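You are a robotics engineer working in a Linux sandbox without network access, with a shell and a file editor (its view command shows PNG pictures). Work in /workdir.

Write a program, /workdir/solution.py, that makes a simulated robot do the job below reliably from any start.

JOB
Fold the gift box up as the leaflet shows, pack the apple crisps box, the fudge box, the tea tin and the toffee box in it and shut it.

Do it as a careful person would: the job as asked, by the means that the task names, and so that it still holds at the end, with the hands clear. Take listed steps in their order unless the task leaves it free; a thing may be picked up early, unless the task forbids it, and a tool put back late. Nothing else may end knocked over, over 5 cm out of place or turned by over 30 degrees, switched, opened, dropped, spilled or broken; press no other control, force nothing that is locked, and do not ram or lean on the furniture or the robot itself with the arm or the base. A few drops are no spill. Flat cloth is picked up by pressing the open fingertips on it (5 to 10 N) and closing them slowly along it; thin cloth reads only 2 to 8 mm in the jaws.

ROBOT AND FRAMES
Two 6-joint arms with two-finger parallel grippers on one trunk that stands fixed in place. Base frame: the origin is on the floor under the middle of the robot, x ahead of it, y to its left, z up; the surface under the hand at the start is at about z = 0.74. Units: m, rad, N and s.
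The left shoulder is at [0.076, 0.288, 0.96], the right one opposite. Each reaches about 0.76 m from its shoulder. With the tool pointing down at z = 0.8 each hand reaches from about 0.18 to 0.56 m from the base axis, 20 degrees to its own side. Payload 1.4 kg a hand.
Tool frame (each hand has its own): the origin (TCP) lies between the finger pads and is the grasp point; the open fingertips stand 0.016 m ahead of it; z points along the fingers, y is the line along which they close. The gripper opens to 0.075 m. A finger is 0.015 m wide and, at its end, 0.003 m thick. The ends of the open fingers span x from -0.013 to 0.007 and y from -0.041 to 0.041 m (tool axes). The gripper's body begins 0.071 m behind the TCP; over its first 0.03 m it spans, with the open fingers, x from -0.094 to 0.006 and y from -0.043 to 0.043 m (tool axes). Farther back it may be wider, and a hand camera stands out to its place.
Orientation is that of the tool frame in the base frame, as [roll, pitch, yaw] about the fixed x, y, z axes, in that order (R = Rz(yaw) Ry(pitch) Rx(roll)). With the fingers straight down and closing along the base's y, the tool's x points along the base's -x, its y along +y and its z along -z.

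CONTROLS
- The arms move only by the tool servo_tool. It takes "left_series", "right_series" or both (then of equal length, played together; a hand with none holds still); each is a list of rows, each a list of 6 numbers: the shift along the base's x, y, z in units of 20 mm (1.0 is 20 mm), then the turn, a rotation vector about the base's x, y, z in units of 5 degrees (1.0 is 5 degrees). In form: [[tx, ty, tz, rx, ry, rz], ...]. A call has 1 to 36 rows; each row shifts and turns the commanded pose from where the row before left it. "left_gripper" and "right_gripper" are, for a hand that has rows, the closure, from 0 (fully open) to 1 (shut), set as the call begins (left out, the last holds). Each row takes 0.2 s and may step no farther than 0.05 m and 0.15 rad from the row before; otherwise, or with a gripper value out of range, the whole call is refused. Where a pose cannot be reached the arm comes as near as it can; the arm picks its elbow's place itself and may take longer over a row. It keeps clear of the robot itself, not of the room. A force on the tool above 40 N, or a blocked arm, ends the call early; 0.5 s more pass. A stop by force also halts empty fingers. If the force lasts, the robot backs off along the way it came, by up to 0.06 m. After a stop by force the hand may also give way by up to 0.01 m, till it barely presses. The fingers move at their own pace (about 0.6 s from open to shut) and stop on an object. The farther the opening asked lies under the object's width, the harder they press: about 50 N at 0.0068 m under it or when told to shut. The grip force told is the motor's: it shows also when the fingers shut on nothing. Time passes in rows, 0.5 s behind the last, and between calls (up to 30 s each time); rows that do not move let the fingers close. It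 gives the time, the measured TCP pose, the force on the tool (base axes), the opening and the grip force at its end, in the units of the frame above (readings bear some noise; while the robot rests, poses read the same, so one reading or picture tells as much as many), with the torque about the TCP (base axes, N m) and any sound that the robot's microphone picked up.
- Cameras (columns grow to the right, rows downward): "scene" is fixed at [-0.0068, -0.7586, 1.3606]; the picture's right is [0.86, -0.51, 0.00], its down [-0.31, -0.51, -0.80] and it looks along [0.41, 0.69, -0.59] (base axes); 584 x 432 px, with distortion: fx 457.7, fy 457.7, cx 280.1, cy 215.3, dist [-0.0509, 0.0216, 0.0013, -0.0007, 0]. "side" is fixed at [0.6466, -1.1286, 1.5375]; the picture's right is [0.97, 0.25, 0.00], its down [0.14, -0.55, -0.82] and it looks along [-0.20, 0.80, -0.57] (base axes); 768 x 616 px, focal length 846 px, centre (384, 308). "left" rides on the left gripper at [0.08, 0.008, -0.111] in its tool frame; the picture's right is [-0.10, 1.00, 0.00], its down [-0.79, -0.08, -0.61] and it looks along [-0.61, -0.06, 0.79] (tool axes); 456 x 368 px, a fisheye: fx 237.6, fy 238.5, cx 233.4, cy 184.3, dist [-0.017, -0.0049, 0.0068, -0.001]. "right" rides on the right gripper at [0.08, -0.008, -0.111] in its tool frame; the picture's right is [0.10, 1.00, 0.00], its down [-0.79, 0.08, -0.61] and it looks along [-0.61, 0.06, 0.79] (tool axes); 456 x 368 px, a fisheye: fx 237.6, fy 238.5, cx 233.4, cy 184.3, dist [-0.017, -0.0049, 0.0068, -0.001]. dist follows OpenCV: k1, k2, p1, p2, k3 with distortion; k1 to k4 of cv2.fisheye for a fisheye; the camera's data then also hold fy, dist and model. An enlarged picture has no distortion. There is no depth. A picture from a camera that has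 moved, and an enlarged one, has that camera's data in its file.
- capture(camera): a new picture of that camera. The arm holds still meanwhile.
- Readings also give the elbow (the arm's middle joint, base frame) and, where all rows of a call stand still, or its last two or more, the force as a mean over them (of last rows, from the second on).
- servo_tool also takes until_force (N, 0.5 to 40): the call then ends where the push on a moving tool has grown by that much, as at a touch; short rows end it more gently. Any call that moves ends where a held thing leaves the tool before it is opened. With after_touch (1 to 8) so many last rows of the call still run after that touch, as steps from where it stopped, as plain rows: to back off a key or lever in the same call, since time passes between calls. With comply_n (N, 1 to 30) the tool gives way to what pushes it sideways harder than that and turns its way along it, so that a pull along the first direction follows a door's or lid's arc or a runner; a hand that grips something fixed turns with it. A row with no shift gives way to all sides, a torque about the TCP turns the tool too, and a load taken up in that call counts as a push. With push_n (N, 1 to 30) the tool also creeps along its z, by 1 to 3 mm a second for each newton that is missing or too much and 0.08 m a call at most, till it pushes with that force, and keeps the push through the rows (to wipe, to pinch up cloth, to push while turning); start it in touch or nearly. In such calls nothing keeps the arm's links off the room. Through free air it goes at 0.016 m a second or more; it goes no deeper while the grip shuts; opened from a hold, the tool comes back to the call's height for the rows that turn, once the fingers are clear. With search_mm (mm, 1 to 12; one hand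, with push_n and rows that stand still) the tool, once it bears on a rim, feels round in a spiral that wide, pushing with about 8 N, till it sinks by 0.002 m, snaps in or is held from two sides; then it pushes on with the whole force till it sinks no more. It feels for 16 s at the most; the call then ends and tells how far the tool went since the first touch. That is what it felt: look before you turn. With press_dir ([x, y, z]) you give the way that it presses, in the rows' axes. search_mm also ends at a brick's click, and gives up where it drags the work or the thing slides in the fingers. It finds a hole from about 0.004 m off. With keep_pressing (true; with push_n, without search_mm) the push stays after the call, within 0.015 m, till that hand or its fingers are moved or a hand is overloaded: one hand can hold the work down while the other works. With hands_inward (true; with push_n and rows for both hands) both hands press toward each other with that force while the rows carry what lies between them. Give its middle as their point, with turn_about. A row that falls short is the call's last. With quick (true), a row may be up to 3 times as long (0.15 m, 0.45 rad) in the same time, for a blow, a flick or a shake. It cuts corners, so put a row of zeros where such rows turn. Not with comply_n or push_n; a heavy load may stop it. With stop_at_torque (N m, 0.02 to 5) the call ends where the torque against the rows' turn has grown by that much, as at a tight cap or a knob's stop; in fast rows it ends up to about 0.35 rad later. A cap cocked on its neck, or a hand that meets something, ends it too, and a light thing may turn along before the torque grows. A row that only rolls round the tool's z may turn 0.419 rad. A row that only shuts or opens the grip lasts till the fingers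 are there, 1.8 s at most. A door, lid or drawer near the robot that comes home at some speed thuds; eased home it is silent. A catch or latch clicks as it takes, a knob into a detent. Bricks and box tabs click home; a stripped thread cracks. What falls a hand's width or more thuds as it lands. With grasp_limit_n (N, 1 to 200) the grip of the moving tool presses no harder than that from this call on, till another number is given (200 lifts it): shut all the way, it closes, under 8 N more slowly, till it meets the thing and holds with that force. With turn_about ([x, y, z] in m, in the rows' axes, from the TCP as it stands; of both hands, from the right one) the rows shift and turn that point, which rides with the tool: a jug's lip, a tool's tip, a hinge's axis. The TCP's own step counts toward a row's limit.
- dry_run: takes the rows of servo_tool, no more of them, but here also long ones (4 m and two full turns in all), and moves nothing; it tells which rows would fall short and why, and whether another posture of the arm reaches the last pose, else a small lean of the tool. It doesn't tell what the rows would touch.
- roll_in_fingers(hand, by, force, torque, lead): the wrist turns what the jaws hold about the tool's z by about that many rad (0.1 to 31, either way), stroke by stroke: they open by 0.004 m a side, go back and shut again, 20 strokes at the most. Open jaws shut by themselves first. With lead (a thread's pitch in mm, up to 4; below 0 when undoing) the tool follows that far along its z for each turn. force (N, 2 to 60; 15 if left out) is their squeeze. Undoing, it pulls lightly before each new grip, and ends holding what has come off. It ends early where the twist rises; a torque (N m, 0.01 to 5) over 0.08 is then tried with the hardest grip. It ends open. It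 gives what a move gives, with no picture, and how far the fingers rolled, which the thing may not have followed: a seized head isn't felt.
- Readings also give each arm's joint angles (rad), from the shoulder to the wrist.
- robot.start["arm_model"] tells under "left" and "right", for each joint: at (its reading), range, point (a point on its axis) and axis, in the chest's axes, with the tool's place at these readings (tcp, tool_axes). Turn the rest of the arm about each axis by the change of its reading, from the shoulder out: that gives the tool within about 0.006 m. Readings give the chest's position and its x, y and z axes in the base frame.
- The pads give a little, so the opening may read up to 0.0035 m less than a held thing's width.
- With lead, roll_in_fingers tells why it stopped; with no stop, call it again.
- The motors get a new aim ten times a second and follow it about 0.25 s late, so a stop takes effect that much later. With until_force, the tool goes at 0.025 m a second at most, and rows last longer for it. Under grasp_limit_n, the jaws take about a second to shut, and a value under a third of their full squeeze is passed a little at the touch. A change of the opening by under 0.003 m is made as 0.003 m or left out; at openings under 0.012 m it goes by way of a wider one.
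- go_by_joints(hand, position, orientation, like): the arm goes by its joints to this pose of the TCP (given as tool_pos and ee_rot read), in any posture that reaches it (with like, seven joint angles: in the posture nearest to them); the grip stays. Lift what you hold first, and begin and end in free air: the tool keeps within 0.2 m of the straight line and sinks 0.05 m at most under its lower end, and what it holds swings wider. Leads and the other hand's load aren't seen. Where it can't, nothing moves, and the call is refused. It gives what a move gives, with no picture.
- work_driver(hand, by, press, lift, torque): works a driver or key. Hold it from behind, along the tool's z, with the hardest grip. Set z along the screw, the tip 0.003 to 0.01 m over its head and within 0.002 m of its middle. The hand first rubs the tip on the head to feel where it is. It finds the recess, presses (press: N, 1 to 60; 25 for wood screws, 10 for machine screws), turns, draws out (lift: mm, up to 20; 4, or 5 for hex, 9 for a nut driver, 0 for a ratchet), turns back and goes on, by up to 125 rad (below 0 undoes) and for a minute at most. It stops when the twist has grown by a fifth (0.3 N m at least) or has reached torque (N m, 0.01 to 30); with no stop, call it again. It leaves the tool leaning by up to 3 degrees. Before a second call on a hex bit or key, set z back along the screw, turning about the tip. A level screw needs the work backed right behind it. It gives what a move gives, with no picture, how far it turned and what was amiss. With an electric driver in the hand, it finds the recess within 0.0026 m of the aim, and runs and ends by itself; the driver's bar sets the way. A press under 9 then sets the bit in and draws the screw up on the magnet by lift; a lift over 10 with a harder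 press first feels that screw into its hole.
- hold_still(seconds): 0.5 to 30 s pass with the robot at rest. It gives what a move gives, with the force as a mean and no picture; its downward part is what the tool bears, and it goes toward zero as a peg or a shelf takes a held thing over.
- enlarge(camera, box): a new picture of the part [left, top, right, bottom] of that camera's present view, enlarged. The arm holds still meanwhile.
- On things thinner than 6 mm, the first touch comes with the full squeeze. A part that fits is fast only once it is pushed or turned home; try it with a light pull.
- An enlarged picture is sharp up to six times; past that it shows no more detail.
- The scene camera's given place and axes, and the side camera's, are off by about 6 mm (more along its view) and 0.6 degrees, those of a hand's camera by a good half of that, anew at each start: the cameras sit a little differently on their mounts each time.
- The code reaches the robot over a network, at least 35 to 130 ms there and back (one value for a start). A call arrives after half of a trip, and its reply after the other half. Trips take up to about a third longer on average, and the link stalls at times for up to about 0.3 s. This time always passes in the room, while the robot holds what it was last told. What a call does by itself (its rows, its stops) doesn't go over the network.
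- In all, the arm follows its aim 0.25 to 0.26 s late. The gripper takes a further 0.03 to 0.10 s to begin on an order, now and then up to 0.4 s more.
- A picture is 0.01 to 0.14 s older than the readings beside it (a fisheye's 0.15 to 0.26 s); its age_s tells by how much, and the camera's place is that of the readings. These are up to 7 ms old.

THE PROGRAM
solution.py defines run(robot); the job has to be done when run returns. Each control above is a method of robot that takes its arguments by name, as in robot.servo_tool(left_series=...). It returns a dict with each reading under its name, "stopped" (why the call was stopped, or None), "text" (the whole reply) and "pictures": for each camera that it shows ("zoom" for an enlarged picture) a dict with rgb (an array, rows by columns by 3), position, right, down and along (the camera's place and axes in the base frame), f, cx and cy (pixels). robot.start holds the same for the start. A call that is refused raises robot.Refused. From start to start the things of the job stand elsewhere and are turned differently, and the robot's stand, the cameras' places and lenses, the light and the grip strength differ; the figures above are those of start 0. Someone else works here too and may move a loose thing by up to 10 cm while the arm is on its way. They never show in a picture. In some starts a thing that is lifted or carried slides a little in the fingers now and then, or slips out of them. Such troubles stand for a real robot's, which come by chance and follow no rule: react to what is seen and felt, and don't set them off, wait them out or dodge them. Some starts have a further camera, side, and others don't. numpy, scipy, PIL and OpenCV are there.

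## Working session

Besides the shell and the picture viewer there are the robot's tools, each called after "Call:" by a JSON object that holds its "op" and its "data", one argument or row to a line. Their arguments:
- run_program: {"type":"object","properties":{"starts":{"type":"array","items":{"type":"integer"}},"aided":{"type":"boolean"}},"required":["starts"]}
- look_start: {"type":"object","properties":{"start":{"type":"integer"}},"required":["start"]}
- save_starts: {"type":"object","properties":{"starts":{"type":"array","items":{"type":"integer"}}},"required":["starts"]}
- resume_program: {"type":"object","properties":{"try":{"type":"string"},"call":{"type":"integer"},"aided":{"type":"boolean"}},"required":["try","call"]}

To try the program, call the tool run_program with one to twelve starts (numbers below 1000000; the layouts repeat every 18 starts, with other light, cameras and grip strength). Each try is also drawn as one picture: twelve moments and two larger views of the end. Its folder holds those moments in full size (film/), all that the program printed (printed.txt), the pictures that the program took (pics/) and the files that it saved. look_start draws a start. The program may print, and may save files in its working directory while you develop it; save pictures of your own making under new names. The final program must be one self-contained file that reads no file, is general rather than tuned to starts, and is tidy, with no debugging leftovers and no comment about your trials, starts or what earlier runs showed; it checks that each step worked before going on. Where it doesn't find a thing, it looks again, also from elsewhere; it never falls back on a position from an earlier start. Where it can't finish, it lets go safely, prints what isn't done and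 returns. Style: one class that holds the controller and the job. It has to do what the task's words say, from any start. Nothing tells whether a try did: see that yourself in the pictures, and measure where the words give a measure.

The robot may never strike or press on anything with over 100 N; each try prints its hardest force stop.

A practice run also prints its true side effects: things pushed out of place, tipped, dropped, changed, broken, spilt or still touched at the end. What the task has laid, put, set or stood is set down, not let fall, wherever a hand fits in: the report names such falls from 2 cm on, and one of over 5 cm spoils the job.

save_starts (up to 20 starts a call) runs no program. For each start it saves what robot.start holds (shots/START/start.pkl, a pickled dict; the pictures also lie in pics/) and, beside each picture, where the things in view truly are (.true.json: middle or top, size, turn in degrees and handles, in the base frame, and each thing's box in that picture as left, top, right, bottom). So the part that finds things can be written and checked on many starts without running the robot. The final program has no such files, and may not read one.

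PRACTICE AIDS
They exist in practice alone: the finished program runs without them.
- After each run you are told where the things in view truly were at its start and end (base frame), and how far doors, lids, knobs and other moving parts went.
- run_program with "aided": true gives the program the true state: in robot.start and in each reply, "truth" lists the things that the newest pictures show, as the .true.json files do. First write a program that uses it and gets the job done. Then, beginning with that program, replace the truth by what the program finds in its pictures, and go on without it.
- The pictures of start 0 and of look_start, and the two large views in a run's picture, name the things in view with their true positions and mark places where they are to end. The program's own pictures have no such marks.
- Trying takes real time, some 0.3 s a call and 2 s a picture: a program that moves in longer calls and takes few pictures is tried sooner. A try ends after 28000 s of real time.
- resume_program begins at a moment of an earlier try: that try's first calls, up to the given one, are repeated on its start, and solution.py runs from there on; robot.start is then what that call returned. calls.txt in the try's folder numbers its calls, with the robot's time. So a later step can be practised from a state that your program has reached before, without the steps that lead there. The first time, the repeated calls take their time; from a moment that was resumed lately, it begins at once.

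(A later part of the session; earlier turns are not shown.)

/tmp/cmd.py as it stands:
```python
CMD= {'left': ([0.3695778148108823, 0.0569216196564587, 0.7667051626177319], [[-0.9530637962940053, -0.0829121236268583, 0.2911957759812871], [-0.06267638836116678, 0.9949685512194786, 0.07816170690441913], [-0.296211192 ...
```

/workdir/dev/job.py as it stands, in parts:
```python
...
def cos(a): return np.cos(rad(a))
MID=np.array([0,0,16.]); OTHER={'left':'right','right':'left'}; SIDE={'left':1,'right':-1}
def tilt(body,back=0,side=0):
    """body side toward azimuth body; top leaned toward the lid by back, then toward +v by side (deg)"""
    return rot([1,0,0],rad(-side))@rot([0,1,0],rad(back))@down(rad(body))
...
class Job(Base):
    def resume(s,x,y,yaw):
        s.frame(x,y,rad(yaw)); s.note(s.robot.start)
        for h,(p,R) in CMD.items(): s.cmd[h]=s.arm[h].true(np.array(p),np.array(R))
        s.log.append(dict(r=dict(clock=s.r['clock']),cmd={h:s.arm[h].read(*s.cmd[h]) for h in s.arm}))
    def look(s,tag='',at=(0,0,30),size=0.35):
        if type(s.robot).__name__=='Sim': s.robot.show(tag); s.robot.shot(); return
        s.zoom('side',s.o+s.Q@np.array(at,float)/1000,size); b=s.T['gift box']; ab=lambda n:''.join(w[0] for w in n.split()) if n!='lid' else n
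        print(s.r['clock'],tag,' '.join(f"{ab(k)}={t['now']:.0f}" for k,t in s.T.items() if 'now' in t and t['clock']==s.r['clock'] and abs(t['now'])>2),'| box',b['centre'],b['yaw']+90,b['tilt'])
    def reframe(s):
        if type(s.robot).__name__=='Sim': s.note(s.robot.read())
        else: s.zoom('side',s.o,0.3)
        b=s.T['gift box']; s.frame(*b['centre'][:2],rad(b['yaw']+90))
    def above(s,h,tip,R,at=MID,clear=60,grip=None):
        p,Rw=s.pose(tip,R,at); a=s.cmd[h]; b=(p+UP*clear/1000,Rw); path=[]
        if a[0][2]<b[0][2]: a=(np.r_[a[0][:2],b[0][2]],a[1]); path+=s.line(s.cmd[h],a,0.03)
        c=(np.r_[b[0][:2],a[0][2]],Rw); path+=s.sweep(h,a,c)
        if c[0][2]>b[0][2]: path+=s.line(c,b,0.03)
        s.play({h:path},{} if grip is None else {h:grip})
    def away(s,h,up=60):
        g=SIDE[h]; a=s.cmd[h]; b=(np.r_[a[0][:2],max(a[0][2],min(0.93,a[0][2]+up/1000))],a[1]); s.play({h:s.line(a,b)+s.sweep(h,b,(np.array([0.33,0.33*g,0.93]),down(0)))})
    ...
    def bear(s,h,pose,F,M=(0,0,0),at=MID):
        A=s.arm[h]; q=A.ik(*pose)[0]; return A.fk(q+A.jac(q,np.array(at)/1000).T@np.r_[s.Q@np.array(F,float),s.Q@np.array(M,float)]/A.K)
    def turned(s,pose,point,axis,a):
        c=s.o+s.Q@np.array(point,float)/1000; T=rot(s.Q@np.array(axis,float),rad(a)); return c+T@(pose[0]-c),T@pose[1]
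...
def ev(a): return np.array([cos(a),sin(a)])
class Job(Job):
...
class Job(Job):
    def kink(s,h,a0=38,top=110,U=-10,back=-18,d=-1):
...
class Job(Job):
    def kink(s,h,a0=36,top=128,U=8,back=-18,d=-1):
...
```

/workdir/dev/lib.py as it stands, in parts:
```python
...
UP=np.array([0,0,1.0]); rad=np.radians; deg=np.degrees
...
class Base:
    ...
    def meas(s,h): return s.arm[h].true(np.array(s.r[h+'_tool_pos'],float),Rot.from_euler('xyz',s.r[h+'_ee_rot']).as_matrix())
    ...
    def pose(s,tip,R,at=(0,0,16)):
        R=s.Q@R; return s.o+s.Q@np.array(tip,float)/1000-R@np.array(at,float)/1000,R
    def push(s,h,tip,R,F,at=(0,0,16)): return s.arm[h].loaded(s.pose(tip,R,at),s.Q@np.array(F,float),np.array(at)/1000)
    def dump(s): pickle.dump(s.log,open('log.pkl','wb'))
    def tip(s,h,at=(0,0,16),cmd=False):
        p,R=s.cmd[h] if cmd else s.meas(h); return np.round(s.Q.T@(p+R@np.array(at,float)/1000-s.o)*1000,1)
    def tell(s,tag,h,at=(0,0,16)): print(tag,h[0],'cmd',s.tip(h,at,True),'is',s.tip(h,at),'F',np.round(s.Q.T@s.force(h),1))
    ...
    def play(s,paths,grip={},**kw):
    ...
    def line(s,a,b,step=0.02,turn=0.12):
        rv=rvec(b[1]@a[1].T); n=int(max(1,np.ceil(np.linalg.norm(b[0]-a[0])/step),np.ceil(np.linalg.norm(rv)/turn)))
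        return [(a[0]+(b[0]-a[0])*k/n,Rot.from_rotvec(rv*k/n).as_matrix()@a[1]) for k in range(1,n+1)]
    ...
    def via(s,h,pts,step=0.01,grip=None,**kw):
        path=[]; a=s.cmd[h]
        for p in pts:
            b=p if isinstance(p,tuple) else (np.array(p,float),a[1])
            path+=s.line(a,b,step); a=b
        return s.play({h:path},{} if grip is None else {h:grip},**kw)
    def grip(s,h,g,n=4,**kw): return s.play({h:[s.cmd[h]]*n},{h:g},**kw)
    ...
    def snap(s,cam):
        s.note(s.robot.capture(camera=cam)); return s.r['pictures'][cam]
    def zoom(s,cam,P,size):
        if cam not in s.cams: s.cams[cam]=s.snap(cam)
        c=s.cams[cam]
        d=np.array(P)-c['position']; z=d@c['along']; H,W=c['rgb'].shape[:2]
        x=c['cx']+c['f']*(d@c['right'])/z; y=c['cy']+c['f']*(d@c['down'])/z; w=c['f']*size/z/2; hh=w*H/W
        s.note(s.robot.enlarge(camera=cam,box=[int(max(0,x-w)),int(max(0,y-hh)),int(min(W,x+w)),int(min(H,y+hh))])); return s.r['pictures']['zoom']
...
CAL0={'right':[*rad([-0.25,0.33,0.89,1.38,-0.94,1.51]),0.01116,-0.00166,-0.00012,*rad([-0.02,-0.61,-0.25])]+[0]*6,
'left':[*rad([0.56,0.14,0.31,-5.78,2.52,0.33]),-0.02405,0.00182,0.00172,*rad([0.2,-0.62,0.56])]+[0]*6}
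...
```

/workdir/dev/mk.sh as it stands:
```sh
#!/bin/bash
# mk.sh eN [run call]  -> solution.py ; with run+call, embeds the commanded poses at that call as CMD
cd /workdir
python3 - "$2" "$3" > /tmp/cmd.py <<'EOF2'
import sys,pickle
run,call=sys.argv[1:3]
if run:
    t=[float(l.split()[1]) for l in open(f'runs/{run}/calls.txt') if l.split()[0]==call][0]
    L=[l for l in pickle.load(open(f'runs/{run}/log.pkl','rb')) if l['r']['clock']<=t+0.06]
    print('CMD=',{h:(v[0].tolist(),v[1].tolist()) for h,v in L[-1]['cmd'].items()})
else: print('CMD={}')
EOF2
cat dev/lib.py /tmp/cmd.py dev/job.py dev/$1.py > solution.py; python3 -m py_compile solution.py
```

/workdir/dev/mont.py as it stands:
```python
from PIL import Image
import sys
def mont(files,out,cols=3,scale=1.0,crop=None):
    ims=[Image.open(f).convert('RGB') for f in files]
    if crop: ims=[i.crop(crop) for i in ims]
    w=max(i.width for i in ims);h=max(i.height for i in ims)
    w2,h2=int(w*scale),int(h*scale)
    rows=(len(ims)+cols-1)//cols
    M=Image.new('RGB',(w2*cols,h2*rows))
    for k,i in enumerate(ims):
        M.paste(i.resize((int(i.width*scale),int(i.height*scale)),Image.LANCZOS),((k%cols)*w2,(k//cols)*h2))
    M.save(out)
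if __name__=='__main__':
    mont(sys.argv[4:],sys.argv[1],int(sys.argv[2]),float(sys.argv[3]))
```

Call:
{"op": "resume_program", "data": {
  "try": "068_start0",
  "call": 327,
  "aided": true
}}

```text
start 0: the program ran to its end; ended at 499 s after 21 calls; force stops 0; side effects: gift box right front ear is still touched; gift box right back ear is still touched; gift box lid is still touched; picture: runs/069_start0/film.png
truly, at the start (base frame, m): gift box middle [0.342, -0.112, 0.741], turned -74.0 degrees; apple crisps box middle [0.467, 0.264, 0.755], turned 56.0 degrees; gift box inside top [0.346, -0.111, 0.743], turned -74.0 degrees; fudge box middle [0.469, 0.147, 0.753], turned 85.0 degrees; tea tin middle [0.338, -0.477, 0.756], turned -158.0 degrees; toffee box middle [0.572, -0.274, 0.752], turned 176.0 degrees; gift box left wall top middle [0.296, 0.052, 0.741], turned to 0.0 degrees (shut 90.0, open 0.0); gift box left inner wall middle [0.287, 0.085, 0.741], turned to 0.0 degrees (shut 90.0, open 0.0); gift box left outer wall middle [0.306, 0.018, 0.741], turned to 0.0 degrees (shut 90.0, open 0.0); gift box left back ear middle [0.396, 0.036, 0.741], turned to 0.0 degrees (shut 90.0, open 0.0); gift box left front ear middle [0.219, -0.014, 0.741], turned to -0.0 degrees (shut 90.0, open 0.0); gift box right front ear middle [0.287, -0.259, 0.741], turned to -0.0 degrees (shut 90.0, open 0.0); gift box right outer wall middle [0.378, -0.242, 0.741], turned to 0.0 degrees (shut 90.0, open 0.0); gift box left lid wing middle [0.489, 0.049, 0.741], turned to 0.0 degrees (shut 90.0, open 0.0); gift box right wall top middle [0.387, -0.275, 0.741], turned to 0.0 degrees (shut 90.0, open 0.0); gift box back wall middle [0.431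, -0.087, 0.741], turned to -0.0 degrees (shut 90.0, open 0.0)
truly, at the end (base frame, m): gift box middle [0.386, -0.055, 0.742], turned -86.0 degrees; apple crisps box middle [0.467, 0.264, 0.755], turned 56.0 degrees; gift box inside top [0.39, -0.054, 0.743], turned -86.0 degrees; fudge box middle [0.469, 0.147, 0.753], turned 85.0 degrees; tea tin middle [0.338, -0.477, 0.756], turned -158.0 degrees; toffee box middle [0.572, -0.274, 0.752], turned 176.0 degrees; gift box right front ear middle [0.36, -0.156, 0.771], turned to 91.4 degrees (shut 90.0, open 0.0); gift box left wall top middle [0.379, 0.045, 0.806], turned to 69.6 degrees (shut 90.0, open 0.0); gift box right outer wall middle [0.395, -0.189, 0.742], turned to 0.3 degrees (shut 90.0, open 0.0); gift box right back ear middle [0.426, -0.151, 0.771], turned to 91.7 degrees (shut 90.0, open 0.0); gift box left inner wall middle [0.379, 0.041, 0.776], turned to 108.6 degrees (shut 90.0, open 0.0); gift box left outer wall middle [0.379, 0.048, 0.773], turned to 89.9 degrees (shut 90.0, open 0.0); gift box left front ear middle [0.345, 0.043, 0.771], turned to 89.6 degrees (shut 90.0, open 0.0); gift box right wall top middle [0.398, -0.224, 0.742], turned to 0.8 degrees (shut 90.0, open 0.0); gift box left lid wing middle [0.439, 0.065, 0.865], turned to -1.4 degrees (shut 90.0, open 0.0); gift box left back ear middle [0.412, 0.048, 0.771], turned to 89.6 degrees (shut 90.0, open 0.0)
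truly, parts that move: gift box left wall top turns from 90 (shut) to 0 (open) degrees: 0 at the start, 0 to 93.1 on the way, 69.6 at the end; gift box left inner wall turns from 90 (shut) to 0 (open) degrees: 0 at the start, 0 to 109.2 on the way, 108.6 at the end; gift box left outer wall turns from 90 (shut) to 0 (open) degrees: 0 at the start, 0 to 89.9 on the way, 89.9 at the end; gift box left back ear turns from 90 (shut) to 0 (open) degrees: 0 at the start, 0 to 89.6 on the way, 89.6 at the end; gift box left front ear turns from 90 (shut) to 0 (open) degrees: -0 at the start, -0 to 89.6 on the way, 89.6 at the end; gift box right front ear turns from 90 (shut) to 0 (open) degrees: -0 at the start, -0 to 91.7 on the way, 91.4 at the end; gift box right outer wall turns from 90 (shut) to 0 (open) degrees: 0 at the start, 0 to 0.3 on the way, 0.3 at the end; gift box left lid wing turns from 90 (shut) to 0 (open) degrees: 0 at the start, -3.7 to 0 on the way, -1.4 at the end
486.1 free low=90 liw=109 lfe=90 rfe=91 lwt=69 rbe=92 lbe=90 | box [0.386, -0.054, 0.742] 4.0 0
    l cmd [ -5. 100.  85.] is [ -5.8 100.7  82.6] F [ 0.8 -1.2 -0.5]
487.6 over low=90 liw=109 lfe=90 rfe=91 lwt=69 rbe=92 lbe=90 | box [0.386, -0.054, 0.742] 4.0 0
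    l cmd [-4.3 97.5 75.9] is [-4.8 98.1 78.5] F [-1.3  1.4  1. ]
489.3 4 low=90 liw=109 lfe=90 rfe=91 lwt=70 rbe=92 lbe=90 | box [0.386, -0.055, 0.742] 4.0 0
    l cmd [-11.6 104.3  59.4] is [ -7.1 100.3  69.5] F [ 1.  -0.6  4.6]
491.0 9 low=90 liw=109 lfe=90 rfe=91 lwt=70 rbe=92 lbe=90 | box [0.386, -0.055, 0.741] 4.0 0
    l cmd [-20.9 113.1  47.1] is [ -7.1 101.   69. ] F [ 1.2 -1.2  9.4]
492.6 14 low=90 liw=109 lfe=90 rfe=91 lwt=70 rbe=92 lbe=90 | box [0.386, -0.055, 0.741] 4.0 0
    l cmd [-30.6 122.2  35.4] is [ -7.3 101.5  68.8] F [ 0.5 -0.9 14.3]
494.3 19 low=90 liw=108 lfe=90 rfe=91 lwt=70 rbe=92 lbe=90 | box [0.386, -0.055, 0.741] 4.0 0
    l cmd [-40.5 131.5  24.6] is [ -7.5 102.1  68.8] F [ 1.  -0.7 17.4]
496.0 24 low=90 liw=108 lfe=90 rfe=91 lwt=70 rbe=92 lbe=90 | box [0.386, -0.055, 0.741] 4.0 0
    l cmd [-50.7 141.1  14.5] is [ -8.9 103.3  67.7] F [ 1.2 -0.8 21.4]
499.4 up low=90 liw=109 lfe=90 rfe=91 lwt=70 rbe=92 lbe=90 | box [0.386, -0.055, 0.742] 4.0 0
    l cmd [-4.3 97.5 89.9] is [-5.4 99.3 85.5] F [ 0.2 -0.1 -1.5]
```

```bash
cd /workdir && ls runs/069_start0/pics/*.png | tr '\n' ' '; python3 - <<'EOF'
import glob,cv2,numpy as np
F=[f for f in sorted(glob.glob('/workdir/runs/069_start0/pics/*zoom.png')) if cv2.imread(f).shape[1]<700]
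print(F); cv2.imwrite('/tmp/m.png',cv2.resize(np.hstack([cv2.imread(f) for f in F]),None,fx=1.4,fy=1.4))
EOF
```

```text
runs/069_start0/pics/375_zoom.png runs/069_start0/pics/378_side.png runs/069_start0/pics/379_zoom.png runs/069_start0/pics/380_scene.png runs/069_start0/pics/381_zoom.png runs/069_start0/pics/383_zoom.png runs/069_start0/pics/385_zoom.png runs/069_start0/pics/387_zoom.png runs/069_start0/pics/389_zoom.png runs/069_start0/pics/391_zoom.png runs/069_start0/pics/393_zoom.png runs/069_start0/pics/394_zoom.png runs/069_start0/pics/396_zoom.png ['/workdir/runs/069_start0/pics/381_zoom.png', '/workdir/runs/069_start0/pics/394_zoom.png']
```

View /tmp/m.png

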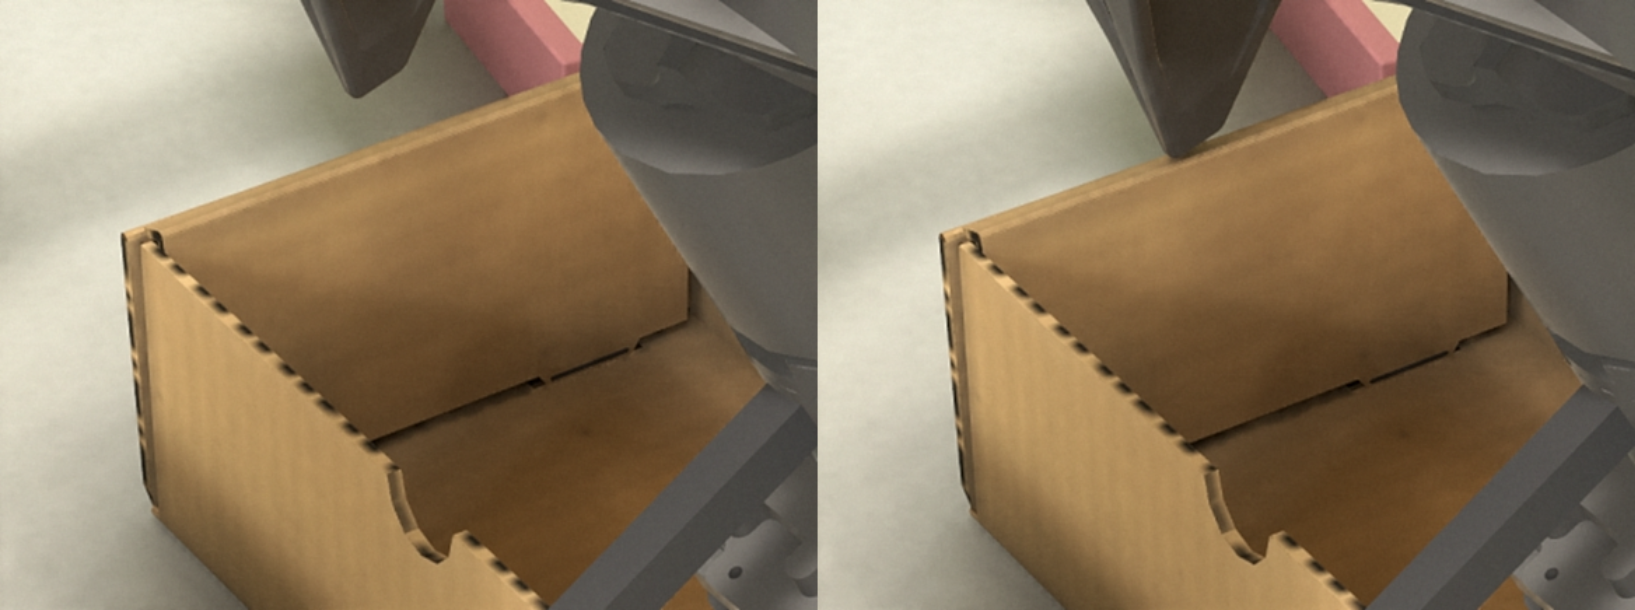

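```bash
cd /workdir && cat > dev/e56.py <<'EOF'
def run(robot,cal=CAL0):
    s=Job(robot,cal); s.resume(.386,-.055,4.3); h='left'; P=lambda *p:s.o+s.Q@np.array(p)/1000
    s.zoom('side',P(-32,-235,3),0.09); s.zoom('scene',P(-32,-235,3),0.09)
    s.away('left'); s.grip('right',0.6); s.look('let go'); s.via('right',[s.pose([-5,-100,100],tilt(0,back=-30))]); s.away('right'); s.look('away')
    s.zoom('side',P(-32,95,3),0.09); s.zoom('scene',P(32,95,3),0.09); s.zoom('side',P(0,95,33),0.2)
    R=tilt(75,side=-30); s.above(h,[-25,135,85],R,clear=30); s.via(h,[s.pose([-25,135,85],R)]*2); s.cams['left']=s.snap('left')
    s.zoom('left',P(32,95,3),0.06); s.zoom('left',P(-32,95,3),0.06); s.look('end'); s.dump()
EOF
C=$(tail -1 runs/069_start0/calls.txt | cut -d' ' -f1); echo $C; bash dev/mk.sh e56 069_start0 $C
```

```text
348
```

Call:
{"op": "resume_program", "data": {
  "try": "069_start0",
  "call": 348,
  "aided": true
}}

```text
start 0: the program ran to its end; ended at 516 s after 19 calls; force stops 0; side effects: gift box left side is still touched; picture: runs/070_start0/film.png
truly, at the start (base frame, m): gift box middle [0.342, -0.112, 0.741], turned -74.0 degrees; apple crisps box middle [0.467, 0.264, 0.755], turned 56.0 degrees; gift box inside top [0.346, -0.111, 0.743], turned -74.0 degrees; fudge box middle [0.469, 0.147, 0.753], turned 85.0 degrees; tea tin middle [0.338, -0.477, 0.756], turned -158.0 degrees; toffee box middle [0.572, -0.274, 0.752], turned 176.0 degrees; gift box left wall top middle [0.296, 0.052, 0.741], turned to 0.0 degrees (shut 90.0, open 0.0); gift box left inner wall middle [0.287, 0.085, 0.741], turned to 0.0 degrees (shut 90.0, open 0.0); gift box left outer wall middle [0.306, 0.018, 0.741], turned to 0.0 degrees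 (shut 90.0, open 0.0); gift box left back ear middle [0.396, 0.036, 0.741], turned to 0.0 degrees (shut 90.0, open 0.0); gift box left front ear middle [0.219, -0.014, 0.741], turned to -0.0 degrees (shut 90.0, open 0.0); gift box right front ear middle [0.287, -0.259, 0.741], turned to -0.0 degrees (shut 90.0, open 0.0); gift box right outer wall middle [0.378, -0.242, 0.741], turned to 0.0 degrees (shut 90.0, open 0.0); gift box left lid wing middle [0.489, 0.049, 0.741], turned to 0.0 degrees (shut 90.0, open 0.0); gift box right wall top middle [0.387, -0.275, 0.741], turned to 0.0 degrees (shut 90.0, open 0.0); gift box back wall middle [0.431, -0.087, 0.741], turned to -0.0 degrees (shut 90.0, open 0.0)
truly, at the end (base frame, m): gift box middle [0.394, -0.05, 0.776], turned -90.0 degrees; apple crisps box middle [0.467, 0.264, 0.755], turned 56.0 degrees; gift box inside top [0.398, -0.05, 0.775], turned -90.0 degrees; fudge box middle [0.469, 0.147, 0.753], turned 85.0 degrees; tea tin middle [0.338, -0.477, 0.756], turned -158.0 degrees; toffee box middle [0.572, -0.274, 0.752], turned 176.0 degrees; gift box left front ear middle [0.381, 0.05, 0.825], turned to 89.5 degrees (shut 90.0, open 0.0); gift box left outer wall middle [0.408, 0.073, 0.796], turned to 50.9 degrees (shut 90.0, open 0.0); gift box left wall top middle [0.423, 0.093, 0.819], turned to 42.0 degrees (shut 90.0, open 0.0); gift box left inner wall middle [0.434, 0.066, 0.834], turned to 58.4 degrees (shut 90.0, open 0.0); gift box front wall middle [0.357, -0.05, 0.838], turned to 82.5 degrees (shut 90.0, open 0.0); gift box left back ear middle [0.471, 0.053, 0.773], turned to 84.8 degrees (shut 90.0, open 0.0); gift box right inner wall middle [0.395, -0.254, 0.777], turned to 0.0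 degrees (shut 90.0, open 0.0); gift box back wall middle [0.477, -0.05, 0.747], turned to 43.3 degrees (shut 90.0, open 0.0); gift box right wall top middle [0.395, -0.22, 0.777], turned to 0.8 degrees (shut 90.0, open 0.0); gift box right front ear middle [0.381, -0.155, 0.826], turned to 79.1 degrees (shut 90.0, open 0.0)
truly, parts that move: gift box left wall top turns from 90 (shut) to 0 (open) degrees: 0 at the start, 0 to 70 on the way, 42 at the end; gift box left inner wall turns from 90 (shut) to 0 (open) degrees: 0 at the start, 0 to 109.2 on the way, 58.4 at the end; gift box left outer wall turns from 90 (shut) to 0 (open) degrees: 0 at the start, 0 to 89.9 on the way, 50.9 at the end; gift box left back ear turns from 90 (shut) to 0 (open) degrees: 0 at the start, 0 to 84.8 on the way, 84.8 at the end; gift box left front ear turns from 90 (shut) to 0 (open) degrees: -0 at the start, -0 to 89.6 on the way, 89.5 at the end; gift box right front ear turns from 90 (shut) to 0 (open) degrees: -0 at the start, -0 to 91.4 on the way, 79.1 at the end; gift box right outer wall turns from 90 (shut) to 0 (open) degrees: 0 at the start, 0 to 0.3 on the way, 0.2 at the end; gift box left lid wing turns from 90 (shut) to 0 (open) degrees: 0 at the start, -1.4 to 0 on the way, -1.4 at the end
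504.4 let go rfe=79 rbe=86 lfe=90 fw=87 bw=46 | box [0.386, -0.054, 0.742] 4.0 0
510.2 away rfe=79 lwt=42 rbe=86 liw=58 low=51 lfe=90 fw=82 | box [0.392, -0.05, 0.776] 1.0 34
tamed left 510.2 12
515.6 end rfe=79 lwt=42 liw=58 low=51 lfe=90 fw=82 bw=43 lbe=85 | box [0.394, -0.05, 0.776] 0.0 34
```

```bash
cd /workdir && ls runs/070_start0/pics/*.png | tr '\n' ' '; python3 dev/mont.py /tmp/m.png 2 1 $(ls runs/070_start0/pics/*zoom.png | sed -n '2,3p')
```

```text
runs/070_start0/pics/398_zoom.png runs/070_start0/pics/399_side.png runs/070_start0/pics/400_zoom.png runs/070_start0/pics/401_scene.png runs/070_start0/pics/402_zoom.png runs/070_start0/pics/405_zoom.png runs/070_start0/pics/408_zoom.png runs/070_start0/pics/409_zoom.png runs/070_start0/pics/410_zoom.png runs/070_start0/pics/411_zoom.png runs/070_start0/pics/414_left.png runs/070_start0/pics/415_zoom.png runs/070_start0/pics/416_zoom.png runs/070_start0/pics/417_zoom.png 
```

View /tmp/m.png

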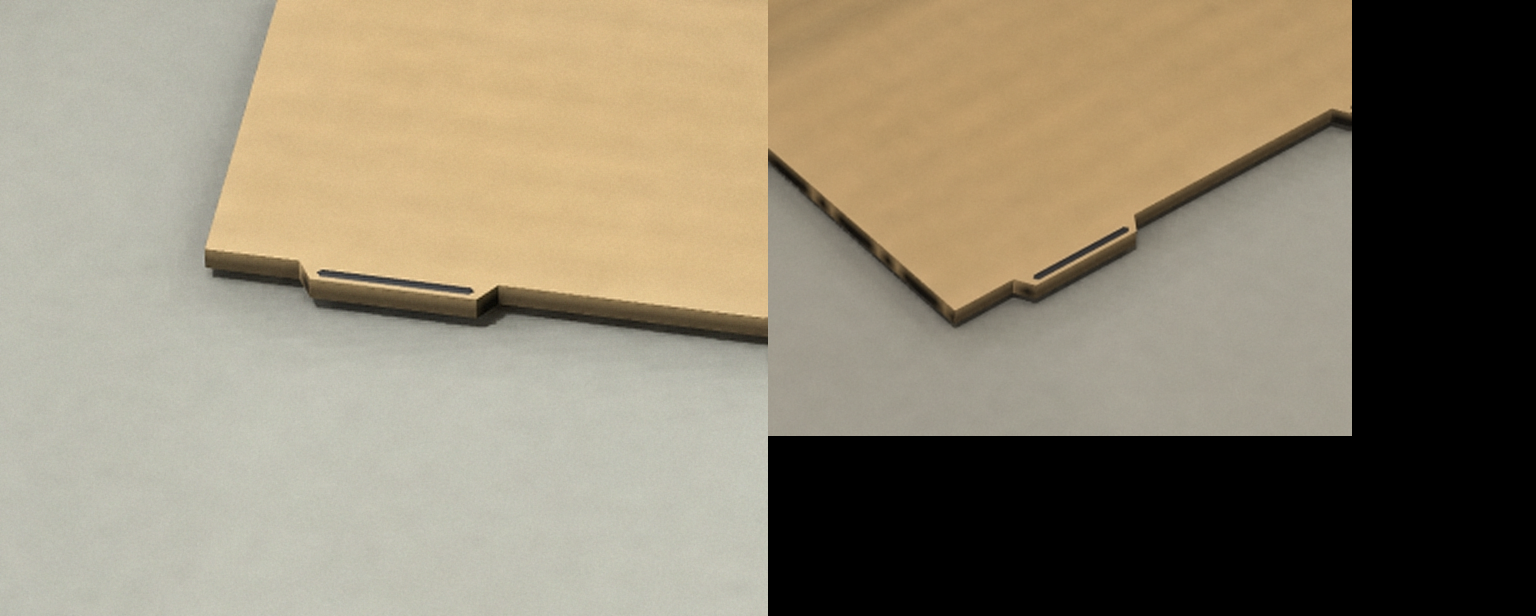

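```bash
cd /workdir && cat > dev/e57.py <<'EOF'
def run(robot,cal=CAL0):
    s=Job(robot,cal); s.resume(.385,-.054,4.7); h='left'; g=1; L=lambda t:(s.look(t,(0,90*g,40),0.25),print('   op',s.r[h+'_opening'],s.r[h+'_grip_force'],s.tip(h)))
    palm=np.array([6,0,-67.]); R=tilt(0,back=-47); P=np.array([28,99.5*g,24.])
    s.via(h,[s.pose(P,R)]*2); s.grip(h,1,n=6,grasp_limit_n=6); L('light')
    Q=P+R@(palm-MID)
    for f,z in((4,69),(9,68),(14,67),(19,66),(23,66)):
        s.via(h,[s.push(h,[Q[0],Q[1],z],R,[1,0,-f],palm)]*3); s.tell('palm',h,palm); L(f)
        if 'click' in s.r['text']: break
    s.via(h,[s.pose(P,R)]*3); L('up'); s.grip(h,0.6); L('open'); s.dump()
EOF
bash dev/mk.sh e57 068_start0 327
```

```text
(no output)
```

Call:
{"op": "resume_program", "data": {
  "try": "068_start0",
  "call": 327,
  "aided": true
}}

```text
start 0: the program ran to its end; ended at 501 s after 18 calls; force stops 0; side effects: gift box right front ear is still touched; gift box right back ear is still touched; picture: runs/071_start0/film.png
truly, at the start (base frame, m): gift box middle [0.342, -0.112, 0.741], turned -74.0 degrees; apple crisps box middle [0.467, 0.264, 0.755], turned 56.0 degrees; gift box inside top [0.346, -0.111, 0.743], turned -74.0 degrees; fudge box middle [0.469, 0.147, 0.753], turned 85.0 degrees; tea tin middle [0.338, -0.477, 0.756], turned -158.0 degrees; toffee box middle [0.572, -0.274, 0.752], turned 176.0 degrees; gift box left wall top middle [0.296, 0.052, 0.741], turned to 0.0 degrees (shut 90.0, open 0.0); gift box left inner wall middle [0.287, 0.085, 0.741], turned to 0.0 degrees (shut 90.0, open 0.0); gift box left outer wall middle [0.306, 0.018, 0.741], turned to 0.0 degrees (shut 90.0, open 0.0); gift box left back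 ear middle [0.396, 0.036, 0.741], turned to 0.0 degrees (shut 90.0, open 0.0); gift box left front ear middle [0.219, -0.014, 0.741], turned to -0.0 degrees (shut 90.0, open 0.0); gift box right front ear middle [0.287, -0.259, 0.741], turned to -0.0 degrees (shut 90.0, open 0.0); gift box right outer wall middle [0.378, -0.242, 0.741], turned to 0.0 degrees (shut 90.0, open 0.0); gift box left lid wing middle [0.489, 0.049, 0.741], turned to 0.0 degrees (shut 90.0, open 0.0); gift box right wall top middle [0.387, -0.275, 0.741], turned to 0.0 degrees (shut 90.0, open 0.0); gift box back wall middle [0.431, -0.087, 0.741], turned to -0.0 degrees (shut 90.0, open 0.0)
truly, at the end (base frame, m): gift box middle [0.383, -0.051, 0.743], turned -83.0 degrees; apple crisps box middle [0.467, 0.264, 0.755], turned 56.0 degrees; gift box inside top [0.387, -0.05, 0.745], turned -83.0 degrees; fudge box middle [0.469, 0.147, 0.753], turned 85.0 degrees; tea tin middle [0.338, -0.477, 0.756], turned -158.0 degrees; toffee box middle [0.572, -0.274, 0.752], turned 176.0 degrees; gift box left inner wall middle [0.371, 0.045, 0.776], turned to 98.5 degrees (shut 90.0, open 0.0); gift box left outer wall middle [0.37, 0.052, 0.775], turned to 89.6 degrees (shut 90.0, open 0.0); gift box right front ear middle [0.361, -0.154, 0.772], turned to 89.3 degrees (shut 90.0, open 0.0); gift box right outer wall middle [0.399, -0.185, 0.743], turned to 0.3 degrees (shut 90.0, open 0.0); gift box left wall top middle [0.37, 0.049, 0.807], turned to 80.8 degrees (shut 90.0, open 0.0); gift box right back ear middle [0.428, -0.146, 0.774], turned to 89.1 degrees (shut 90.0, open 0.0); gift box left front ear middle [0.337, 0.045, 0.772], turned to 89.6 degrees (shut 90.0, open 0.0); gift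 box right wall top middle [0.403, -0.219, 0.744], turned to 0.8 degrees (shut 90.0, open 0.0); gift box back wall middle [0.443, -0.044, 0.777], turned to 91.2 degrees (shut 90.0, open 0.0); gift box right inner wall middle [0.408, -0.253, 0.744], turned to 0.0 degrees (shut 90.0, open 0.0)
truly, parts that move: gift box left wall top turns from 90 (shut) to 0 (open) degrees: 0 at the start, 0 to 81.2 on the way, 80.8 at the end; gift box left inner wall turns from 90 (shut) to 0 (open) degrees: 0 at the start, 0 to 110.2 on the way, 98.5 at the end; gift box left outer wall turns from 90 (shut) to 0 (open) degrees: 0 at the start, 0 to 90.4 on the way, 89.6 at the end; gift box left back ear turns from 90 (shut) to 0 (open) degrees: 0 at the start, 0 to 0 on the way, 0 at the end; gift box left front ear turns from 90 (shut) to 0 (open) degrees: -0 at the start, -0 to 90 on the way, 89.6 at the end; gift box right front ear turns from 90 (shut) to 0 (open) degrees: -0 at the start, -0 to 91.2 on the way, 89.3 at the end; gift box right outer wall turns from 90 (shut) to 0 (open) degrees: 0 at the start, 0 to 0.3 on the way, 0.3 at the end; gift box left lid wing turns from 90 (shut) to 0 (open) degrees: 0 at the start, -1.4 to 0 on the way, -1.4 at the end
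487.7 light low=90 liw=110 lfe=90 rfe=91 lwt=70 rbe=91 | box [0.385, -0.054, 0.742] 5.0 0
   op 0.0092 5.7 [ 28.5 100.4  24.7]
palm l cmd [-41.1 106.5  60.4] is [-35.2 100.3  75. ] F [-2.8  1.4  7.3]
489.3 4 low=90 liw=106 lfe=90 rfe=91 lwt=74 rbe=92 | box [0.385, -0.055, 0.741] 4.0 0
   op 0.0092 5.9 [ 30.3 101.2  23.6]
TEXT 490.9 ['heard: click, click']
palm l cmd [-50.8 116.8  47.1] is [-34.7 101.1  71.6] F [-2.9 -0.3  9.6]
490.9 9 low=90 liw=101 lfe=90 rfe=91 lwt=80 rbe=92 | box [0.385, -0.055, 0.741] 4.0 0
   op 0.0092 7.1 [ 31.1 101.9  20.8]
palm l cmd [-60.9 127.5  34.9] is [-34.6 101.6  68.7] F [-1.8  1.  13. ]
492.6 14 low=90 liw=100 lfe=90 rfe=91 lwt=80 rbe=92 | box [0.385, -0.055, 0.741] 4.0 0
   op 0.0096 7.1 [ 31.5 102.8  18.2]
palm l cmd [-67.4 138.3  26.8] is [-32.9 102.8  68.6] F [-2.3  0.9 15.9]
494.3 19 low=90 liw=100 lfe=90 rfe=91 lwt=80 rbe=92 bw=91 | box [0.385, -0.055, 0.741] 4.0 0
   op 0.0096 7.4 [ 29.6 104.2  13.7]
tamed left 494.3 8
palm l cmd [-70.  146.9  22.8] is [-29.  103.9  68.8] F [-2.3  0.6 17.6]
495.8 23 low=90 liw=100 lfe=90 rfe=91 lwt=81 rbe=92 bw=91 | box [0.385, -0.055, 0.741] 4.0 0
   op 0.0096 7.0 [ 28.  105.4   8.2]
499.0 up low=90 liw=99 lfe=90 rfe=89 lwt=81 rbe=89 bw=91 | box [0.383, -0.051, 0.743] 7.0 2
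   op 0.0096 7.7 [ 23.4 104.3  14.9]
500.7 open low=90 liw=98 lfe=90 rfe=89 lwt=81 rbe=89 bw=91 | box [0.383, -0.051, 0.743] 7.0 2
   op 0.0304 0.1 [ 25.2 101.1  17.8]
```

```bash
cd /workdir
cat > dev/e58.py <<'EOF'
def run(robot,cal=CAL0):
    s=Job(robot,cal); s.resume(.381,-.049,6.5); h='left'; g=1; L=lambda t:(s.look(t,(0,90*g,40),0.25),print('   op',s.r[h+'_opening'],s.r[h+'_grip_force'],s.tip(h)))
    palm=np.array([6,0,-67.]); R=tilt(0,back=-47); P=np.array([28,99.5*g,24.])
    s.via(h,[s.pose(P,R)]*2); s.grip(h,1,n=8,grasp_limit_n=7); L('light')
    Q=P+R@(palm-MID)
    for f,z in((4,69),(9,68),(14,67),(18,66),(22,66),(26,66)):
        s.via(h,[s.push(h,[Q[0],Q[1],z],tilt(0,back=-47-max(0,f-10)*0.6),[1,0,-f],palm)]*3); t=s.r['text']; s.tell('palm',h,palm); L(f)
        if 'click' in t: break
    s.via(h,[s.pose(P,R)]*3); L('up'); s.grip(h,0.6); L('open'); s.dump()
EOF
C=$(awk '$2<466.8 && $4=="servo_tool"{c=$1} END{print c}' runs/058_start0/calls.txt); echo $C; bash dev/mk.sh e58 058_start0 $C
```

```text
305
```

Call:
{"op": "resume_program", "data": {
  "try": "058_start0",
  "call": 305,
  "aided": true
}}

```text
start 0: the program ran to its end; ended at 486 s after 20 calls; force stops 0; side effects: gift box right front ear is still touched; gift box right back ear is still touched; gift box left inner is still touched; picture: runs/072_start0/film.png
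truly, at the start (base frame, m): gift box middle [0.342, -0.112, 0.741], turned -74.0 degrees; apple crisps box middle [0.467, 0.264, 0.755], turned 56.0 degrees; gift box inside top [0.346, -0.111, 0.743], turned -74.0 degrees; fudge box middle [0.469, 0.147, 0.753], turned 85.0 degrees; tea tin middle [0.338, -0.477, 0.756], turned -158.0 degrees; toffee box middle [0.572, -0.274, 0.752], turned 176.0 degrees; gift box left wall top middle [0.296, 0.052, 0.741], turned to 0.0 degrees (shut 90.0, open 0.0); gift box left inner wall middle [0.287, 0.085, 0.741], turned to 0.0 degrees (shut 90.0, open 0.0); gift box left outer wall middle [0.306, 0.018, 0.741], turned to 0.0 degrees (shut 90.0, open 0.0); gift box left back ear middle [0.396, 0.036, 0.741], turned to 0.0 degrees (shut 90.0, open 0.0); gift box left front ear middle [0.219, -0.014, 0.741], turned to -0.0 degrees (shut 90.0, open 0.0); gift box right front ear middle [0.287, -0.259, 0.741], turned to -0.0 degrees (shut 90.0, open 0.0); gift box right outer wall middle [0.378, -0.242, 0.741], turned to 0.0 degrees (shut 90.0, open 0.0); gift box left lid wing middle [0.489, 0.049, 0.741], turned to 0.0 degrees (shut 90.0, open 0.0); gift box right wall top middle [0.387, -0.275, 0.741], turned to 0.0 degrees (shut 90.0, open 0.0); gift box back wall middle [0.431, -0.087, 0.741], turned to -0.0 degrees (shut 90.0, open 0.0)
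truly, at the end (base frame, m): gift box middle [0.383, -0.05, 0.742], turned -85.0 degrees; apple crisps box middle [0.467, 0.264, 0.755], turned 56.0 degrees; gift box inside top [0.387, -0.049, 0.743], turned -85.0 degrees; fudge box middle [0.469, 0.147, 0.753], turned 85.0 degrees; tea tin middle [0.338, -0.477, 0.756], turned -158.0 degrees; toffee box middle [0.572, -0.274, 0.752], turned 176.0 degrees; gift box left outer wall middle [0.374, 0.054, 0.773], turned to 89.0 degrees (shut 90.0, open 0.0); gift box left inner wall middle [0.375, 0.039, 0.779], turned to 104.9 degrees (shut 90.0, open 0.0); gift box left back ear middle [0.407, 0.053, 0.771], turned to 89.5 degrees (shut 90.0, open 0.0); gift box right front ear middle [0.359, -0.152, 0.771], turned to 91.1 degrees (shut 90.0, open 0.0); gift box left wall top middle [0.374, 0.051, 0.807], turned to 58.7 degrees (shut 90.0, open 0.0); gift box right outer wall middle [0.396, -0.184, 0.742], turned to 0.8 degrees (shut 90.0, open 0.0); gift box left front ear middle [0.341, 0.047, 0.771], turned to 89.5 degrees (shut 90.0, open 0.0); gift box right back ear middle [0.426, -0.145, 0.771], turned to 91.2 degrees (shut 90.0, open 0.0); gift box right wall top middle [0.399, -0.219, 0.742], turned to 0.8 degrees (shut 90.0, open 0.0); gift box right inner wall middle [0.402, -0.253, 0.743], turned to 0.0 degrees (shut 90.0, open 0.0)
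truly, parts that move: gift box left wall top turns from 90 (shut) to 0 (open) degrees: 0 at the start, 0 to 68.2 on the way, 58.7 at the end; gift box left inner wall turns from 90 (shut) to 0 (open) degrees: 0 at the start, 0 to 113.7 on the way, 104.9 at the end; gift box left outer wall turns from 90 (shut) to 0 (open) degrees: 0 at the start, 0 to 90.4 on the way, 89 at the end; gift box left back ear turns from 90 (shut) to 0 (open) degrees: 0 at the start, 0 to 164.6 on the way, 89.5 at the end; gift box left front ear turns from 90 (shut) to 0 (open) degrees: -0 at the start, -54.5 to 172 on the way, 89.5 at the end; gift box right front ear turns from 90 (shut) to 0 (open) degrees: -0 at the start, -54.5 to 150.3 on the way, 91.1 at the end; gift box right outer wall turns from 90 (shut) to 0 (open) degrees: 0 at the start, 0 to 7.3 on the way, 0.8 at the end; gift box left lid wing turns from 90 (shut) to 0 (open) degrees: 0 at the start, -7 to 0 on the way, -1.5 at the end
471.5 light liw=114 low=90 rfe=92 lfe=90 lwt=66 lbe=90 rbe=92 | box [0.386, -0.05, 0.742] 4.0 0
   op 0.0092 8.9 [23.7 99.3 20.7]
palm l cmd [-40.7 106.6  60.8] is [-40.4 100.   73. ] F [-4.2  1.4  8.1]
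473.1 4 liw=114 low=90 rfe=92 lfe=90 lwt=66 lbe=90 rbe=92 | box [0.386, -0.05, 0.741] 4.0 0
   op 0.0092 8.7 [24.  99.5 20.3]
palm l cmd [-49.8 116.9  48.1] is [-40.3  99.9  71.9] F [-5.3  1.3 11.4]
474.7 9 liw=114 low=90 rfe=92 lfe=90 lwt=66 lbe=90 rbe=92 | box [0.386, -0.05, 0.741] 4.0 0
   op 0.0092 9.8 [ 24.5 100.3  19.7]
palm l cmd [-59.  128.2  36.3] is [-40.4 101.2  70. ] F [-3.4  0.3 16.4]
476.4 14 liw=113 low=90 rfe=92 lfe=90 lwt=67 lbe=90 rbe=92 | box [0.386, -0.05, 0.741] 4.0 0
   op 0.0092 7.0 [ 25.2 101.3  18.8]
tamed left 476.4 8
palm l cmd [-59.2 137.1  33.4] is [-34.9 101.6  70.2] F [-5.8  1.1 15.7]
477.9 18 liw=113 low=90 rfe=92 lfe=90 lwt=67 lbe=90 rbe=92 | box [0.386, -0.05, 0.741] 4.0 0
   op 0.0096 8.2 [ 25.6 102.2  13.1]
tamed left 477.9 14
palm l cmd [-60.4 146.6  29.6] is [-30.2 103.6  70.2] F [-4.6  0.3 18.1]
479.4 22 liw=112 low=90 rfe=92 lfe=90 lwt=68 lbe=90 rbe=92 | box [0.386, -0.05, 0.741] 4.0 0
   op 0.01 5.4 [ 25.1 103.9   8. ]
tamed left 479.4 20
palm l cmd [-62.  156.7  24.7] is [-26.7 105.6  71.2] F [-5.5 -0.5 20.8]
481.1 26 liw=112 low=90 rfe=92 lfe=90 lwt=68 lbe=90 rbe=92 | box [0.386, -0.05, 0.741] 4.0 0
   op 0.0108 8.9 [ 24.3 105.1   5.4]
484.3 up liw=113 low=90 rfe=91 lfe=90 lwt=67 lbe=90 rbe=91 | box [0.383, -0.05, 0.742] 5.0 0
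   op 0.0092 3.7 [23.9 99.3 16.9]
486.0 open liw=105 low=89 rfe=91 lfe=90 lwt=59 lbe=90 rbe=91 | box [0.383, -0.05, 0.742] 5.0 0
   op 0.0304 0.4 [27.3 96.1 20.7]
```

```bash
cd /workdir && cat >> dev/job.py <<'EOF'
class Job(Job):
    def follow(s,o):
        p=s.meas(o); p=p[0]+p[1][:,2]*0.016
        if o in s.anchor: s.o=s.o+np.r_[(p-s.anchor[o])[:2],0]
        s.anchor={o:p}
    def side(s,h,U=-20,back=-18,top=113):
        g=SIDE[h]; o=OTHER[h]; H=s.meas(o); s.anchor={}; s.follow(o); L=lambda t:(s.look(t,(0,120*g,30),0.3),print('   op',s.r[h+'_opening'],s.r[h+'_grip_force'],np.round(s.o,4)))
        T=lambda a:s.bear(o,s.turned(H,[0,-105*g,0],[g,0,0],a),[0,0,-10],[g*a*0.02,0,0]); hinge=np.array([103,1.5])
        def W(p,lean,y=0,F=(0,0),M=0,U=U,back=back):
            at=np.array([6,y*np.sign(tilt(0)[1,1])*g,16.]); return s.bear(h,s.pose([U,p[0]*g,p[1]],tilt(0,back,lean*g),at),[0,F[0]*g,F[1]],[M*g,0,0],at)
        E=lambda a:hinge+130.5*ev(a)+2*ev(a-90)-20*ev(36)
        p,R=W([258,12],54,28); s.above(h,s.Q.T@(p-s.o)*1000,s.Q.T@R,np.zeros(3),grip=1-56/75,clear=70)
        s.play({o:[T(a) for a in(0,2,4,6,7,7)],h:s.line(s.cmd[h],W([258,12],54,28))}); s.via(h,[W([217,12],54,28)],step=0.012); L('under')
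        s.play({o:[T(a) for a in(6,5,4,3,2,1,0)],h:[W(E(a),54,28,ev(a+90)*(a-12)/7) for a in np.linspace(13,20,7)]})
        s.via(h,[W(E(a),54,28,1.4*ev(a+90)) for a in(24,28,32,36)],step=0.015); L('36'); s.follow(o)
        K=lambda a,f,d,N=0,M=0,y=0:W(hinge+63.3*ev(a)+d*ev(f),90-f,y,(0,-N),M)
        s.via(h,[K(36,36,30,0,0,11),K(36,36,-1,0,0,4),K(36,36,-1,0,0,0)],step=0.012,grip=1-20/75); s.grip(h,1,n=3,grasp_limit_n=200); L('pinch')
        way=((32,50,1),(26,62,2),(20,72,3),(14,82,3),(8,90,3),(3,96,4),(0,103,6),(0,top,8),(0,top,8))
        s.via(h,[K(a,f,1.5,N,0.3) for a,f,N in way],step=0.012); L('kink')
        s.via(h,[K(3,top-12,2,2),K(10,88,2),K(15,78,2)],step=0.012); s.follow(o); s.via(h,[K(15,78,2),K(15,78,80)],grip=0.3,step=0.02); L('free')
        r0=30; a0=15; s0=55; C=lambda a,f,d=2.5:hinge+63.3*ev(a)+r0*ev(a+f)+d*ev(a+f-90); V=lambda p,l,gap,F=(0,0):W(p,l,-gap/2,F,U=-12,back=-20)
        P=C(a0,s0,20); s.via(h,[V(P+[10,50],35,40),V(P,35,40)],step=0.02,grip=1-40/75)
        s.via(h,[V(C(a,s0+20),35,40,2.5*ev(a+s0+100)*min(1,(a-a0+10)/30)) for a in range(a0-7,87,6)],step=0.015); L('up'); s.follow(o)
        B=lambda f,r:np.array([96.2,64.8])+r*ev(90+f)+2.5*ev(f)
        for f,r,l,F in((110,28,30,(0,-4)),(130,35,22,(0,-3.5)),(150,43,10,(0,-3)),(162,46,2,(0,-1))):
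            p=B(f,r); gap=(104.5-p[0])/cos(l); s.via(h,[V(p,l,gap,F)]*2,grip=1-gap/75,step=0.015) or s.via(h,[V(p,l,gap,F)]*2); L('f%d'%f)
        s.follow(o); palm=np.array([6,0,-67.]); R=tilt(0,back=-47); P=np.array([28,99.7*g,24.]); Q=P+R@(palm-MID)
        s.via(h,[s.pose(P-[0,7*g,0],R)]*2)
        s.via(h,[s.pose(P-[0,3*g,0],R)]+[s.pose(P,R)]*5,grip=1-8.4/75) or s.via(h,[s.pose(P,R)]*3,grip=1-8.4/75); L('shut')
        for f,z in((5,69),(9,68),(13,67),(16,66)):
            s.via(h,[s.push(h,[Q[0],Q[1],z],tilt(0,back=-47-max(0,f-10)*0.6),[1,0,-f],palm)]*3); t=s.r['text']; s.tell('palm',h,palm); L(f)
            if 'click' in t: break
        s.via(h,[s.pose(P,R)]*3); s.grip(h,0.6); L('open')
    def hold_side(s,h):
        g=SIDE[h]; R=tilt(0,back=-30); P=np.array([-2,99.7*g,22.])
        s.via(h,[s.pose(P+8*UP,R),s.pose(P,R),s.pose(P,R)],grip=0.6); s.grip(h,1,n=4,grasp_limit_n=200); s.via(h,[s.push(h,s.tip(h),R,[0,0,-8])]*2)
    def let_go(s,h):
        P=s.tip(h); R=tilt(0,back=-30); s.via(h,[s.pose(P,R)]*2); s.grip(h,0.6,n=2); s.via(h,[s.pose(P+[-10,0,70],R)],step=0.02)
EOF
cat > dev/e59.py <<'EOF'
def run(robot,cal=CAL0):
    s=Job(robot,cal); s.resume(.383,-.051,6.7); s.hold_side('left'); s.let_go('right'); s.look('one side'); s.reframe(); s.dump(); s.side('right'); s.dump()
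EOF
C=$(tail -1 runs/071_start0/calls.txt | cut -d' ' -f1); echo $C; bash dev/mk.sh e59 071_start0 $C
```

```text
345
```

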